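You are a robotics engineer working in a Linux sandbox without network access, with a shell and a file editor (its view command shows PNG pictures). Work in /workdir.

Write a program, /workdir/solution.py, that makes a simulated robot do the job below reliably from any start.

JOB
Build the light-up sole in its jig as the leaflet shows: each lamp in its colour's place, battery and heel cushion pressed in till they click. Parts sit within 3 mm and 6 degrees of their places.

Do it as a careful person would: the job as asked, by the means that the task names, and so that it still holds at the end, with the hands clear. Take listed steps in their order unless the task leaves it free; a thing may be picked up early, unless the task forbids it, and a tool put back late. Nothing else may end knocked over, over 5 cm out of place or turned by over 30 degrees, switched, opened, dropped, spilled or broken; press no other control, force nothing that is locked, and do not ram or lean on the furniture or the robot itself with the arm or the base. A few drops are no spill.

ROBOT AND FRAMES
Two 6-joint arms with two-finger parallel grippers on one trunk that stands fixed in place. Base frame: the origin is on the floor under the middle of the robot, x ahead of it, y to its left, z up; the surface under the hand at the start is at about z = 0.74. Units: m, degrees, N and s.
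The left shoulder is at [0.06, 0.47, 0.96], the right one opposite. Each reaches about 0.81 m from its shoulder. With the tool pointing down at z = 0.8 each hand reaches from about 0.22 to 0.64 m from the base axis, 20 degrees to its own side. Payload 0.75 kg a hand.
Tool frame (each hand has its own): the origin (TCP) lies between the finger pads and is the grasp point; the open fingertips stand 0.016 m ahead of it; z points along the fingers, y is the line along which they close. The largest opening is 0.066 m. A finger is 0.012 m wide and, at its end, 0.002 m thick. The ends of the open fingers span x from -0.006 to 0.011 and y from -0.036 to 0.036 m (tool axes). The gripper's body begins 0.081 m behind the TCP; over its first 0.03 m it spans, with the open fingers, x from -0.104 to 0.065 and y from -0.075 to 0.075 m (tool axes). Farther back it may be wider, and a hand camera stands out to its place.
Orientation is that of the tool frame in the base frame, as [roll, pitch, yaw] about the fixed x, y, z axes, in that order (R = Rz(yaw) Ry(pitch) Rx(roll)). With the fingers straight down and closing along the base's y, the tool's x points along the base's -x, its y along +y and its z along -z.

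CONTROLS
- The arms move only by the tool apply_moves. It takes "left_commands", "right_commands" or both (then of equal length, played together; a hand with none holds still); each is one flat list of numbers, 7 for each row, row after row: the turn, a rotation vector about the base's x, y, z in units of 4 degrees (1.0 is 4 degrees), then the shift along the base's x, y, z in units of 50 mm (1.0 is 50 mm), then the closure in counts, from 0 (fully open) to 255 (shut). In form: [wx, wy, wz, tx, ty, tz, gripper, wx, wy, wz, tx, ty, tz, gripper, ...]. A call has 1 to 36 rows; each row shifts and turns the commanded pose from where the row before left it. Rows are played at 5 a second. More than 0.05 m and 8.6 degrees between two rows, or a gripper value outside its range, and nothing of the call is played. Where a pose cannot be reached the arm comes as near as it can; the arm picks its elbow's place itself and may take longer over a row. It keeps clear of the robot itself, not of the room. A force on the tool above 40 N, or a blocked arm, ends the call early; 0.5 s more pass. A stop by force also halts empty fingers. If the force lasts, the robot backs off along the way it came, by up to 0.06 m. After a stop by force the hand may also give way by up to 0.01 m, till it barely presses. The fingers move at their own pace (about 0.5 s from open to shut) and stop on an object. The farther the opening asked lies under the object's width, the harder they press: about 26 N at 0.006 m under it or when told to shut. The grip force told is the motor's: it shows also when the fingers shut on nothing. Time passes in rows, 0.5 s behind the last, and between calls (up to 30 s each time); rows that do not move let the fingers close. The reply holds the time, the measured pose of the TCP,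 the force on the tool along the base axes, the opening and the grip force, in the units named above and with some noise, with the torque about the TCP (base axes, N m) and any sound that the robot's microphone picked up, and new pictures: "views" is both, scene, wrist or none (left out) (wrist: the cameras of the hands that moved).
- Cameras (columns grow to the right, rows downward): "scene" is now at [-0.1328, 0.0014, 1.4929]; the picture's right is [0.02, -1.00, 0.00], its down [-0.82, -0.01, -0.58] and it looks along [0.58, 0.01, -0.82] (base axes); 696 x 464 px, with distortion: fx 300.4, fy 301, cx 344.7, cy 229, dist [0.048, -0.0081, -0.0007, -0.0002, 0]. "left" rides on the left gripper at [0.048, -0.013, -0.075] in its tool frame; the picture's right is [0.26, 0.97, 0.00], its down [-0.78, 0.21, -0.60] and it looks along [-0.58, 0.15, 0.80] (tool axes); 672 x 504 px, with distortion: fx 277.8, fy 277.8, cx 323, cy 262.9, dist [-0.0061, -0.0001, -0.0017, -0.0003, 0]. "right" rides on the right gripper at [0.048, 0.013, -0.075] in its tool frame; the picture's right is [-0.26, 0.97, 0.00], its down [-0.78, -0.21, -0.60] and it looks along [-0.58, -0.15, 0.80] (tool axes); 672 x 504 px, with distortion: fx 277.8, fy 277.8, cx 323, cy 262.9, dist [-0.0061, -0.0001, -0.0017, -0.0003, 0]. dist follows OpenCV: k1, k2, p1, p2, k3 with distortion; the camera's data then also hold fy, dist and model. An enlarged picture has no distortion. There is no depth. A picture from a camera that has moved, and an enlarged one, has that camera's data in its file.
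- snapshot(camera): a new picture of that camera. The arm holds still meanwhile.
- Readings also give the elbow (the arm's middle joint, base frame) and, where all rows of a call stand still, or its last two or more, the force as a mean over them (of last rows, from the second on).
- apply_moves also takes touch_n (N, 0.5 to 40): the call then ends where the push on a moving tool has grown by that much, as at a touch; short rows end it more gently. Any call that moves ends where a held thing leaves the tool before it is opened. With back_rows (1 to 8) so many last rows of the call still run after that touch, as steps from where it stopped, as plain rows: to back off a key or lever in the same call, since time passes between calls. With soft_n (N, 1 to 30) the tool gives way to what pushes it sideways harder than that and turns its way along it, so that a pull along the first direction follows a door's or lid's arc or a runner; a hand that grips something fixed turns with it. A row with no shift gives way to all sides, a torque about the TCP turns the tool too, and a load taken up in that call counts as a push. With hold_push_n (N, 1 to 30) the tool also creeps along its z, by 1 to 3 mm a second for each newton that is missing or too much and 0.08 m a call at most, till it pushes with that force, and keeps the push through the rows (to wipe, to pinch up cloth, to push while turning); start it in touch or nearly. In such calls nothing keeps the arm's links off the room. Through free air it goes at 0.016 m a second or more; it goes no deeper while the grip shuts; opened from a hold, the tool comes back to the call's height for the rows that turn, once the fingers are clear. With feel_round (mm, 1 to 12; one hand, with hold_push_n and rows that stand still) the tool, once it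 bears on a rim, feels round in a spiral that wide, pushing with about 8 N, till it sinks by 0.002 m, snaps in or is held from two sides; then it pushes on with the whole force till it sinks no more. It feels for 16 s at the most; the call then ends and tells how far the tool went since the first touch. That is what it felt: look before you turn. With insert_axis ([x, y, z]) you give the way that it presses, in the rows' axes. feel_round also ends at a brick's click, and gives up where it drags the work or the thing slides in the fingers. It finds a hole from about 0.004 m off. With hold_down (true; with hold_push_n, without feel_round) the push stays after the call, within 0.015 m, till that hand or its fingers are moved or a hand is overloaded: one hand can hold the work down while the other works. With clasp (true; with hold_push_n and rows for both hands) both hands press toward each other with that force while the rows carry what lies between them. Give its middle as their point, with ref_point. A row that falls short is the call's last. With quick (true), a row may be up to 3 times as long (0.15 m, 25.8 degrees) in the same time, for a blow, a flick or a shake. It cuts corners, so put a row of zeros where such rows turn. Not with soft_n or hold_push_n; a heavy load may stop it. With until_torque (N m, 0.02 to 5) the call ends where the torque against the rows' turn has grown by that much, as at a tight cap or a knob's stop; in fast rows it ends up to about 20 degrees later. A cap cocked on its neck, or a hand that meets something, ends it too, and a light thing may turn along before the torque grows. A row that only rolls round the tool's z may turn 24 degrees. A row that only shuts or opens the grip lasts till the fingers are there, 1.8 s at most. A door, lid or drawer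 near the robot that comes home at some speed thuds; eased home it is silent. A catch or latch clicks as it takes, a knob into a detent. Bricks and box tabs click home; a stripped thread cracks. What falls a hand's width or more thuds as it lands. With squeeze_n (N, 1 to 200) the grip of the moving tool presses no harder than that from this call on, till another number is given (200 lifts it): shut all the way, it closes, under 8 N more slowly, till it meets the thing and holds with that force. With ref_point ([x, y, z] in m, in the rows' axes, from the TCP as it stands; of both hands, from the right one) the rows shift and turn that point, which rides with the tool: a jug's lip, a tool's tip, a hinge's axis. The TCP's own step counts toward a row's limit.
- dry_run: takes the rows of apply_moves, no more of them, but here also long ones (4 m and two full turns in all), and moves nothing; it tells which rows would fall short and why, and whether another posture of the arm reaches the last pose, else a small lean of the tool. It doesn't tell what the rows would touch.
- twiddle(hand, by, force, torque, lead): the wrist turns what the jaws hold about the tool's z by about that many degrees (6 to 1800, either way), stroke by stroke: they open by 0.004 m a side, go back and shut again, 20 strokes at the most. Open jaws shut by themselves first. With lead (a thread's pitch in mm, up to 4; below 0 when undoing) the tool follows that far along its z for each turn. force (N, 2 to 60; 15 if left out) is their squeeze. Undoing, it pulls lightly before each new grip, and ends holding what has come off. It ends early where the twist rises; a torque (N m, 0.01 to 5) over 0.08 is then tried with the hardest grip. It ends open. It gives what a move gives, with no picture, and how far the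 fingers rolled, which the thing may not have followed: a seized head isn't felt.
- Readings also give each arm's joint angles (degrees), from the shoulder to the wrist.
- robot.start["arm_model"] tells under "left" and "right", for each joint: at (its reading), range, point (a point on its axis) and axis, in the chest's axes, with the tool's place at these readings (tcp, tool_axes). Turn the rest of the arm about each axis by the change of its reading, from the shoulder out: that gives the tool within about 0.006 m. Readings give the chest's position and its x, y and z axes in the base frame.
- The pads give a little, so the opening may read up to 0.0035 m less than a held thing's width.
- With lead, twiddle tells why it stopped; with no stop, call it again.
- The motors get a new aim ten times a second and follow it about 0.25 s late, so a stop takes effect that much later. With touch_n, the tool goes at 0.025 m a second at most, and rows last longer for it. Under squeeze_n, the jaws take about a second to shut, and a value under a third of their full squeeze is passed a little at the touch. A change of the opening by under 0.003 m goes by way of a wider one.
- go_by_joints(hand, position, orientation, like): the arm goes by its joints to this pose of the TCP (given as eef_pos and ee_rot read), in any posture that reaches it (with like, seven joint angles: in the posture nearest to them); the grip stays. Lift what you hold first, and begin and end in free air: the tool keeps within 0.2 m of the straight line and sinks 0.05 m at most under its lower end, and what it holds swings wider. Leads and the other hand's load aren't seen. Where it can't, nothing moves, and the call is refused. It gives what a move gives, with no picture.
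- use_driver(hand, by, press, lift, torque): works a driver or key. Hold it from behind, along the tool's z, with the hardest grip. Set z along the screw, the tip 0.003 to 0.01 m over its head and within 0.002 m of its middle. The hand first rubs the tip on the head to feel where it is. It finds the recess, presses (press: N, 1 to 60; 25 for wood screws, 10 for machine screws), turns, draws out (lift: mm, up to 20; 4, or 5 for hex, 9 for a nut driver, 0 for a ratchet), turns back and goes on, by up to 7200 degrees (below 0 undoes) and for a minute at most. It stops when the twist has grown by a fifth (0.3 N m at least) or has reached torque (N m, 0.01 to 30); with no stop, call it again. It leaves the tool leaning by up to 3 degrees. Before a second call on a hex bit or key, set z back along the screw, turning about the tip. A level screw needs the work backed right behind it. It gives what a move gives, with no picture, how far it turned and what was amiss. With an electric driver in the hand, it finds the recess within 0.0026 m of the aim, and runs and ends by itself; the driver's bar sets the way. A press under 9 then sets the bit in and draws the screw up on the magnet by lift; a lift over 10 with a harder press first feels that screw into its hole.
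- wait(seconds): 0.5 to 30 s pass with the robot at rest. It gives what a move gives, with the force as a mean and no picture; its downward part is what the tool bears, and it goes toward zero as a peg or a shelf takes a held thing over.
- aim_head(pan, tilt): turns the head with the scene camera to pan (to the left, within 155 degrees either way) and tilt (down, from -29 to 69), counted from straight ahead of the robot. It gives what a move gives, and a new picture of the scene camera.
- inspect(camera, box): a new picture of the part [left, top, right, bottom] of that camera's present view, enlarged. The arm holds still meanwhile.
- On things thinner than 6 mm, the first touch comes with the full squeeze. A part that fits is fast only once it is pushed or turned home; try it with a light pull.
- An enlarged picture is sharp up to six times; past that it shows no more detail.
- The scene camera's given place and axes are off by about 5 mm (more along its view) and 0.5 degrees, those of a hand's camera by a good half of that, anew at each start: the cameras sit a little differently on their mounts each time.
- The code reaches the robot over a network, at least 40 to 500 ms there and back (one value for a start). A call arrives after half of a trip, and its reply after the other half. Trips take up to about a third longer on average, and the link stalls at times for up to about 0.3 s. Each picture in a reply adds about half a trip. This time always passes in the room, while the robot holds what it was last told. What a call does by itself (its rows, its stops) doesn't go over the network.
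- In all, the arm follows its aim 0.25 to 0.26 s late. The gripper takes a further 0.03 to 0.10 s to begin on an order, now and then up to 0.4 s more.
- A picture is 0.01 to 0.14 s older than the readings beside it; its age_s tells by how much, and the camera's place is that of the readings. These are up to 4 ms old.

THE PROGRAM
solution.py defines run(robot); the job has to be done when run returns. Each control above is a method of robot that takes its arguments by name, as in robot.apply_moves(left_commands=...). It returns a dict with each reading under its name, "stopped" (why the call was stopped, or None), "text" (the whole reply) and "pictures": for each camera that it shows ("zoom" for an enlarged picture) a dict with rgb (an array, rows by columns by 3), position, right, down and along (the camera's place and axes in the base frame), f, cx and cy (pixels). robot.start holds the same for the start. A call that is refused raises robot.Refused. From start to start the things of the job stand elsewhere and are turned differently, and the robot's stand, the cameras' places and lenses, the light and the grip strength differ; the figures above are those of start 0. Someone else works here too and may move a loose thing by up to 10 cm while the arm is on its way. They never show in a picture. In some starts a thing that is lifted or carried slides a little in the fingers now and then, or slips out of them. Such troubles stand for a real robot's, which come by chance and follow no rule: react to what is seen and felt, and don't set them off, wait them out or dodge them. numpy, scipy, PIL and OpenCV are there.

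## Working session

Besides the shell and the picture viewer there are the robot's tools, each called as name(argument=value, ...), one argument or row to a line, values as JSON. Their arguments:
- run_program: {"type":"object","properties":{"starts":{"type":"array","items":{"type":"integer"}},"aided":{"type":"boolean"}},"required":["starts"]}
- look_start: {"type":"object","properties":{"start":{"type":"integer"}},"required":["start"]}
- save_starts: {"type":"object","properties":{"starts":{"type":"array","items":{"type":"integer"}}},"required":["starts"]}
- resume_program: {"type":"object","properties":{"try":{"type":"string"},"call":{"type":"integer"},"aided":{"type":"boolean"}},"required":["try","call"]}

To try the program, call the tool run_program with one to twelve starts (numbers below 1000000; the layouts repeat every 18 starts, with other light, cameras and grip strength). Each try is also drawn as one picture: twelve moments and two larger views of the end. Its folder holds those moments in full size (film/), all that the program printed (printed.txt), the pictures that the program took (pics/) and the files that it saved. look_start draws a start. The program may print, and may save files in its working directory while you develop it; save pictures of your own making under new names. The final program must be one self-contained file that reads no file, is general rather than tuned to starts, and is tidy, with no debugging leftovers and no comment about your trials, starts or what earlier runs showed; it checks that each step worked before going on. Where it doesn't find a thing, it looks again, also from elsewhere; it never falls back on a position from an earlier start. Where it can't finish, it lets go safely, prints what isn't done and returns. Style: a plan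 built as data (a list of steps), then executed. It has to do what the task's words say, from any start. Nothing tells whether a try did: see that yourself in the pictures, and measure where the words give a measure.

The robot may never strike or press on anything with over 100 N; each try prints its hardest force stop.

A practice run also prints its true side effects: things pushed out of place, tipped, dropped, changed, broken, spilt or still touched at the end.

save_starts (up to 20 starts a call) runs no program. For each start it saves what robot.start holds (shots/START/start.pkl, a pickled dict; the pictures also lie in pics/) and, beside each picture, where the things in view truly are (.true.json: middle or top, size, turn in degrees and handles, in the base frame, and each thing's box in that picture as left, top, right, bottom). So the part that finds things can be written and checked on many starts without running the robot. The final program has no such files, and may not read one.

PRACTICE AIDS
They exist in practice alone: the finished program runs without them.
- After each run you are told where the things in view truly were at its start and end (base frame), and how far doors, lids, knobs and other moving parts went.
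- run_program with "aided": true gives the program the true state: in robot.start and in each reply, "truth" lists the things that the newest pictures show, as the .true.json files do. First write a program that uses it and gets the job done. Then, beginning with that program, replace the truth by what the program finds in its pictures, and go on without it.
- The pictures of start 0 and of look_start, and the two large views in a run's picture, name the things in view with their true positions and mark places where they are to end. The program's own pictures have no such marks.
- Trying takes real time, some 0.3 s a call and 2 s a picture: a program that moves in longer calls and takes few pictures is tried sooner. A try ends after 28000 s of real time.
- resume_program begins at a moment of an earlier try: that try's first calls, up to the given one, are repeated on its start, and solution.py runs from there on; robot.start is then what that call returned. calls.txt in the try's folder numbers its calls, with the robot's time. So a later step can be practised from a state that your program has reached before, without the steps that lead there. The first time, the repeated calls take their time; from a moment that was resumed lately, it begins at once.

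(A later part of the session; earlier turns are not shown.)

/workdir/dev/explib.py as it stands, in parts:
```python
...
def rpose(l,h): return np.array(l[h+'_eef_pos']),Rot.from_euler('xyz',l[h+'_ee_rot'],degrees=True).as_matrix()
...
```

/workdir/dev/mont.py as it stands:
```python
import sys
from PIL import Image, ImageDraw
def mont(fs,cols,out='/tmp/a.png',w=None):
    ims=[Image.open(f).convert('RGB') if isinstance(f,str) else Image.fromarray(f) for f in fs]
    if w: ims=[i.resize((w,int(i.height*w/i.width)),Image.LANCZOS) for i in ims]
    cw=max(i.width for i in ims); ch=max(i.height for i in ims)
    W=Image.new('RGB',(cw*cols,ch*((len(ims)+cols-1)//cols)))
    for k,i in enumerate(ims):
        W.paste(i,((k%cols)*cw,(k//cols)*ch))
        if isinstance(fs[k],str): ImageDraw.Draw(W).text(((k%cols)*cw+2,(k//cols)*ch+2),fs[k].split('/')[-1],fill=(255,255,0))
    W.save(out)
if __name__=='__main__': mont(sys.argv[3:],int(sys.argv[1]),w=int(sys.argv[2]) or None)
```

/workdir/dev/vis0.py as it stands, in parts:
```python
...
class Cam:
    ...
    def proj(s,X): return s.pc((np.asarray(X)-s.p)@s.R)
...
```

```bash
cd /workdir; ls runs/004_start1/pics runs/007_start15/pics start0/pics; python3 - <<'E'
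import json,glob
for s in range(18):
    f=glob.glob(f'/workdir/shots/{s}/pics/*scene*.true.json')[0]
    T=json.load(open(f))['things']
    print(s,' | '.join(f"{t['name'].split()[-1][:4]} {t['centre'][0]*1e3:.0f},{t['centre'][1]*1e3:.0f}"+(f"@{t['yaw']:.0f}" if t['name'] not in('lamp capsule','heel cushion','outsole') else '') for t in T))
E
```

```text
runs/004_start1/pics:
000_left.json
000_left.png
000_right.json
000_right.png
000_scene.json
000_scene.png
002_scene.json
002_scene.png
003_zoom.json
003_zoom.png
004_zoom.json
004_zoom.png
005_zoom.json
005_zoom.png
006_zoom.json
006_zoom.png
007_zoom.json
007_zoom.png

runs/007_start15/pics:
000_left.json
000_left.png
000_right.json
000_right.png
000_scene.json
000_scene.png
004_left.json
004_left.png
005_zoom.json
005_zoom.png
006_left.json
006_left.png
007_zoom.json
007_zoom.png
009_left.json
009_left.png
010_zoom.json
010_zoom.png
011_left.json
011_left.png
012_zoom.json
012_zoom.png
014_left.json
014_left.png
015_left.json
015_left.png
016_left.json
016_left.png
018_left.json
018_left.png
019_left.json
019_left.png
022_left.json
022_left.png
023_zoom.json
023_zoom.png
024_left.json
024_left.png
026_zoom.json
026_zoom.png
027_left.json
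027_left.png
028_zoom.json
028_zoom.png
029_left.json
029_left.png
031_zoom.json
031_zoom.png
032_left.json
032_left.png
033_zoom.json
033_zoom.png
034_left.json
034_left.png
036_zoom.json
036_zoom.png
037_left.json
037_left.png
038_zoom.json
038_zoom.png
039_left.json
039_left.png
041_zoom.json
041_zoom.png
042_left.json
042_left.png
043_zoom.json
043_zoom.png
044_left.json
044_left.png
046_zoom.json
046_zoom.png
047_left.json
047_left.png
048_zoom.json
048_zoom.png
049_left.json
049_left.png
051_zoom.json
051_zoom.png

start0/pics:
000_left.json
000_left.png
000_right.json
000_right.png
000_scene.json
000_scene.png
0 modu 403,99@72 | stif 588,345@167 | pad 655,228@-148 | caps 352,-193 | caps 499,51 | caps 535,-239 | caps 408,-29 | caps 459,-9 | caps 444,-84 | mids 610,-269@-93 | batt 526,207@-64 | cush 482,104 | outs 605,30
1 modu 522,222@109 | stif 641,236@179 | pad 492,312@-132 | caps 619,-251 | caps 395,23 | caps 647,-204 | caps 535,-270 | caps 576,-165 | caps 475,-55 | mids 371,-213@112 | batt 563,382@-112 | cush 762,320 | outs 555,30
2 modu 442,56@88 | stif 405,419@-103 | pad 576,441@-160 | caps 383,-94 | caps 458,218 | caps 325,-77 | caps 459,-50 | caps 424,169 | caps 307,126 | mids 571,-237@46 | batt 578,310@-65 | cush 438,295 | outs 555,130
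3 modu 421,102@93 | stif 321,323@24 | pad 474,218@-115 | caps 356,-269 | caps 447,-206 | caps 337,-81 | caps 478,-171 | caps 366,-232 | mids 582,-268@-107 | batt 388,339@-71 | cush 636,217 | outs 555,30
4 modu 599,237@151 | stif 362,19@-1 | pad 707,287@167 | caps 448,-37 | caps 390,-361 | caps 330,-24 | caps 433,-2 | caps 454,-190 | caps 379,-214 | mids 532,-341@-84 | batt 398,262@-99 | cush 473,242 | outs 555,-20
5 modu 276,178@36 | stif 522,112@-163 | pad 714,310@-133 | caps 459,20 | caps 444,-459 | caps 432,-214 | caps 548,-256 | caps 446,-259 | caps 435,-106 | mids 719,-402@175 | batt 411,247@-122 | cush 418,83 | outs 555,-70
6 modu 682,234@149 | stif 397,274@3 | pad 361,366@-91 | caps 433,-78 | caps 580,-227 | caps 447,55 | caps 529,307 | caps 396,85 | caps 666,73 | mids 709,-225@54 | batt 404,342@-97 | cush 421,515 | outs 555,130
7 modu 355,316@-156 | stif 654,147@160 | pad 530,414@82 | caps 453,-41 | caps 357,-245 | caps 403,56 | caps 458,83 | caps 401,17 | caps 699,-207 | mids 543,-382@-179 | batt 396,253@-109 | cush 526,209 | outs 555,30
8 modu 584,233@-11 | stif 638,247@89 | pad 439,154@161 | caps 635,71 | caps 329,43 | caps 522,-187 | caps 445,45 | caps 553,-221 | caps 401,-44 | mids 702,-304@97 | batt 582,391@-85 | cush 420,331 | outs 555,30 | leaf 794,134@-90
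9 modu 517,337@-86 | stif 386,316@-22 | pad 623,559@6 | caps 485,-252 | caps 456,80 | caps 585,-24 | caps 635,91 | caps 428,190 | caps 402,-148 | mids 649,-262@85 | batt 448,377@-133 | cush 395,489 | outs 555,130
10 modu 457,99@-142 | stif 386,-13@-112 | pad 609,157@-41 | caps 438,-157 | caps 459,-3 | caps 568,-415 | caps 428,-93 | caps 441,-302 | mids 607,-300@-2 | batt 543,113@-63 | cush 433,193 | outs 555,-70
11 modu 547,231@154 | stif 371,-56@-26 | pad 657,164@-150 | caps 376,-103 | caps 486,-220 | caps 664,-92 | caps 514,-266 | caps 455,-60 | caps 536,-218 | mids 671,-322@113 | batt 452,183@-64 | cush 304,74 | outs 555,-20
12 modu 392,11@134 | stif 427,-104@-134 | pad 535,200@70 | caps 307,-188 | caps 291,-140 | caps 354,-179 | caps 406,-175 | caps 646,-165 | caps 626,-263 | mids 516,-308@119 | batt 612,275@-65 | cush 375,195 | outs 555,-20
13 modu 341,285@-97 | stif 490,310@67 | pad 657,348@22 | caps 434,47 | caps 615,-63 | caps 410,2 | caps 700,194 | caps 386,55 | caps 536,-81 | mids 574,-269@-143 | batt 530,492@-104 | cush 461,163 | outs 555,130
14 modu 559,358@-104 | stif 391,33@162 | pad 672,130@123 | caps 399,-206 | caps 457,-257 | caps 648,-72 | caps 503,-229 | caps 426,-37 | caps 574,-319 | mids 747,-295@-11 | batt 489,320@-57 | cush 659,212 | outs 555,30
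15 modu 439,112@-7 | stif 474,400@-40 | pad 427,249@-153 | caps 348,-5 | caps 672,199 | caps 329,175 | caps 383,110 | caps 401,-32 | caps 647,100 | mids 674,-166@28 | batt 558,529@-86 | cush 332,411 | outs 555,230
16 modu 456,129@-72 | stif 377,99@145 | pad 678,231@-64 | caps 459,77 | caps 427,205 | caps 434,-83 | caps 349,170 | caps 616,-52 | caps 601,-156 | mids 499,-290@-124 | batt 422,407@-97 | cush 488,443 | outs 555,130
17 modu 651,117@161 | stif 333,322@-59 | pad 631,549@36 | caps 618,-54 | caps 442,-4 | caps 583,-80 | caps 397,189 | caps 435,50 | caps 285,-41 | mids 573,-224@-164 | batt 466,380@-65 | cush 525,372 | outs 555,130
```

View /workdir/start0/pics/000_scene.png

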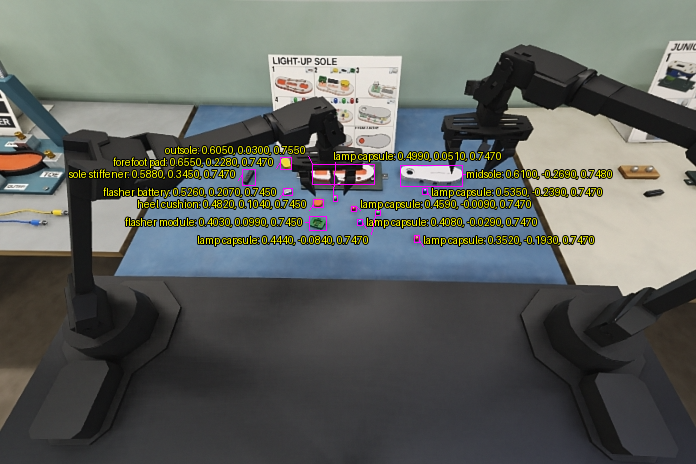

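```bash
cd /workdir; python3 dev/mont.py 2 800 runs/004_start1/pics/003_zoom.png runs/004_start1/pics/004_zoom.png runs/007_start15/pics/004_left.png runs/007_start15/pics/005_zoom.png
```

```text
(no output)
```

View /tmp/a.png

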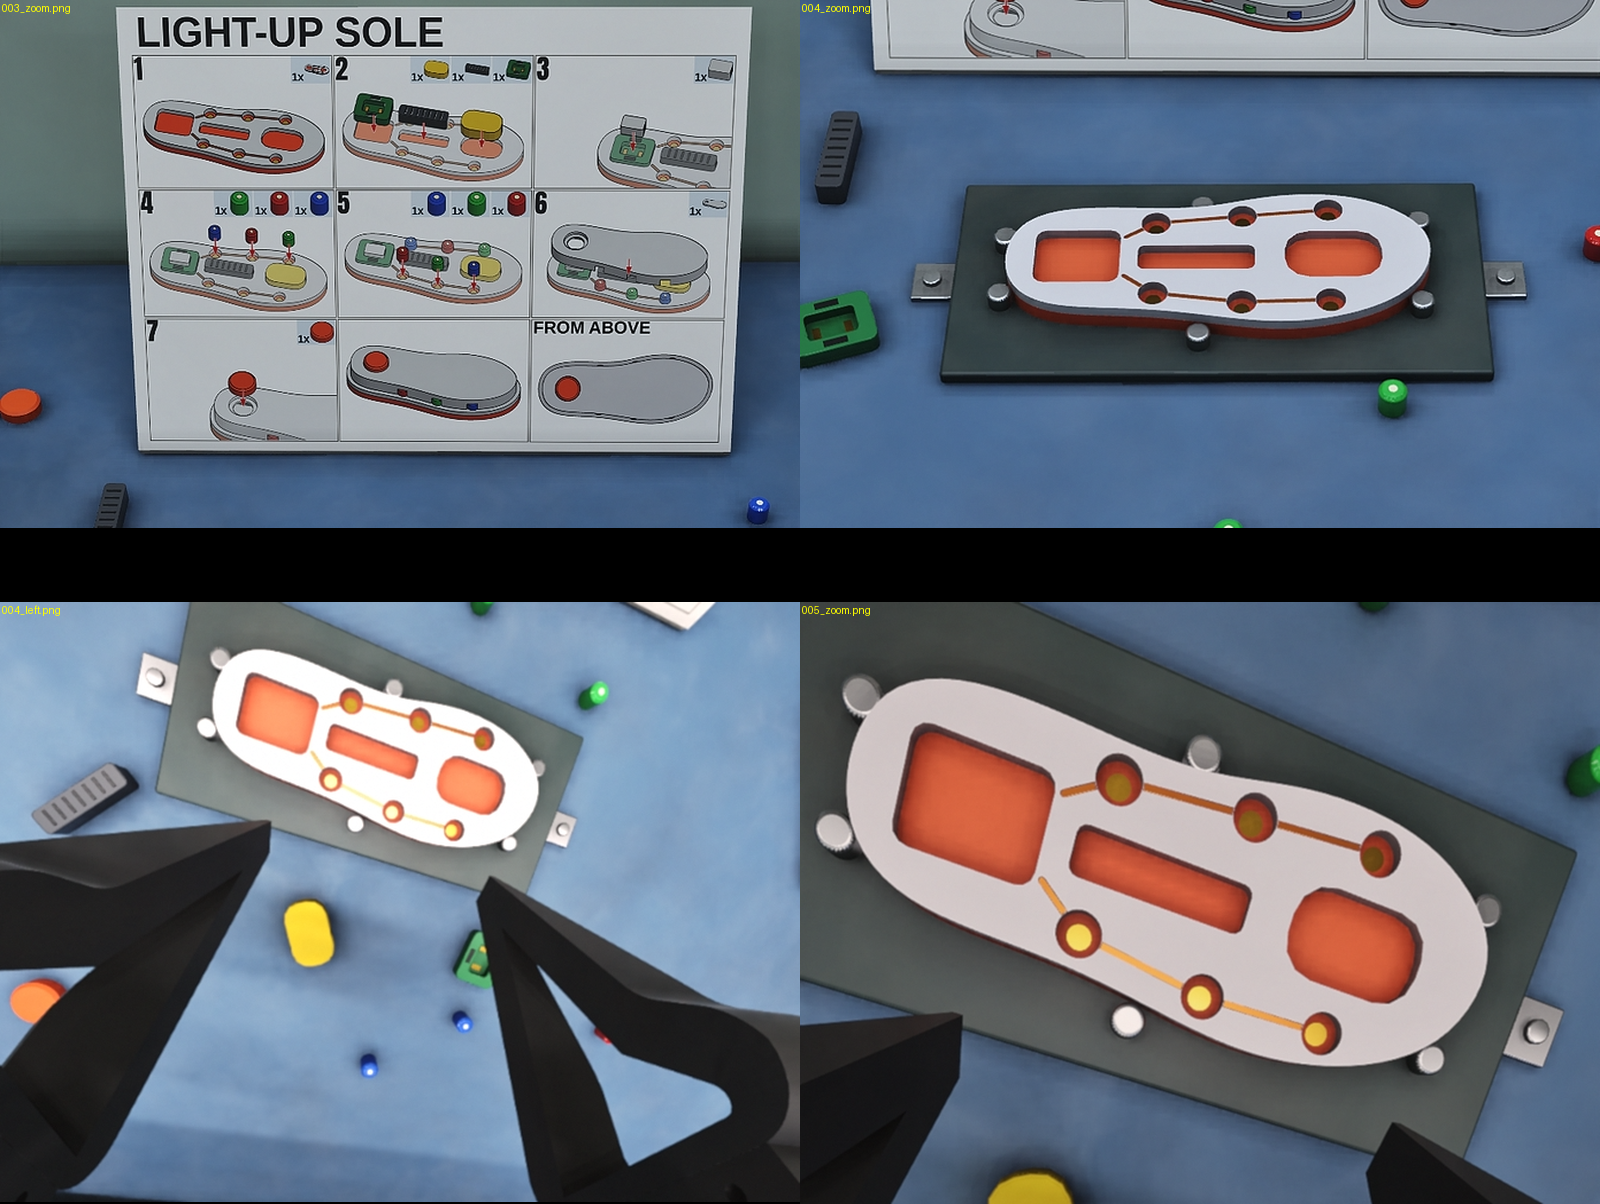

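```bash
cd /workdir; python3 - <<'E'
import sys; sys.path.insert(0,'dev')
from explib import *; from vis0 import *; from mont import mont
L=pickle.load(open('runs/007_start15/log.pkl','rb'))
ims=[]
for tag,r in L:
    for k,p in r.get('pictures',{}).items():
        if k=='left':
            l=r.get('last',r); P,R=rpose(l,'left')
            print(tag,l['left_opening'],np.round(R.T@(np.array(p['position'])-P)*1e3,2),np.round(R.T@np.array(p['along']),4), 'left_eef_pos' in r)
            ims.append(p['rgb'])
import cv2
g=lambda im:cv2.resize((255*(im[150:400,180:480]/255.)**0.55).astype(np.uint8),None,fx=2.6,fy=2.6,interpolation=cv2.INTER_CUBIC)
mont([g(ims[i]) for i in (1,5,7,8)],2)
E
```

```text
start 0.066 [ 48.1  -12.93 -75.28] [-0.5764  0.1544  0.8025] True
jig 0.066 [ 48.24 -12.69 -75.  ] [-0.577   0.1525  0.8024] True
jig 0.066 [ 48.45 -12.36 -75.18] [-0.5775  0.1531  0.802 ] True
jig 0.066 [ 48.22 -12.64 -74.89] [-0.5777  0.1525  0.8018] True
jig 0.066 [ 48.36 -12.67 -75.3 ] [-0.5773  0.1534  0.802 ] True
jig 0.066 [ 48.27 -12.47 -74.93] [-0.5778  0.1537  0.8015] True
jig 0.066 [ 48.79 -12.58 -75.22] [-0.5773  0.1526  0.8021] True
jig 0.066 [ 48.58 -12.32 -74.92] [-0.5773  0.1527  0.8021] True
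jig 0.0147 [ 48.11 -12.43 -74.86] [-0.5768  0.1527  0.8026] True
jig 0.0328 [ 48.42 -12.54 -74.91] [-0.5777  0.1524  0.802 ] True
flasher module 0.0658 [ 48.42 -12.92 -75.02] [-0.5777  0.1532  0.8017] True
flasher module 0.0658 [ 48.11 -12.45 -75.07] [-0.5776  0.1538  0.8017] True
lamp capsule 0.0658 [ 48.45 -12.71 -75.  ] [-0.5765  0.1534  0.8026] True
lamp capsule 0.0658 [ 48.02 -12.71 -75.14] [-0.5779  0.1539  0.8015] True
forefoot pad 0.0658 [ 48.13 -12.87 -75.11] [-0.5772  0.1532  0.8022] True
forefoot pad 0.0658 [ 48.16 -12.37 -75.02] [-0.5773  0.153   0.8021] True
sole stiffener 0.0658 [ 48.28 -12.57 -75.16] [-0.5768  0.1526  0.8025] True
sole stiffener 0.0658 [ 48.12 -12.64 -75.37] [-0.5765  0.1545  0.8024] True
heel cushion 0.0658 [ 48.33 -12.6  -74.77] [-0.5769  0.1526  0.8024] True
heel cushion 0.0658 [ 48.19 -12.54 -74.92] [-0.5767  0.1538  0.8023] True
flasher battery 0.0658 [ 48.37 -12.43 -74.83] [-0.5769  0.1516  0.8027] True
flasher battery 0.0658 [ 48.01 -12.85 -75.25] [-0.5774  0.1526  0.8022] True
```

View /tmp/a.png

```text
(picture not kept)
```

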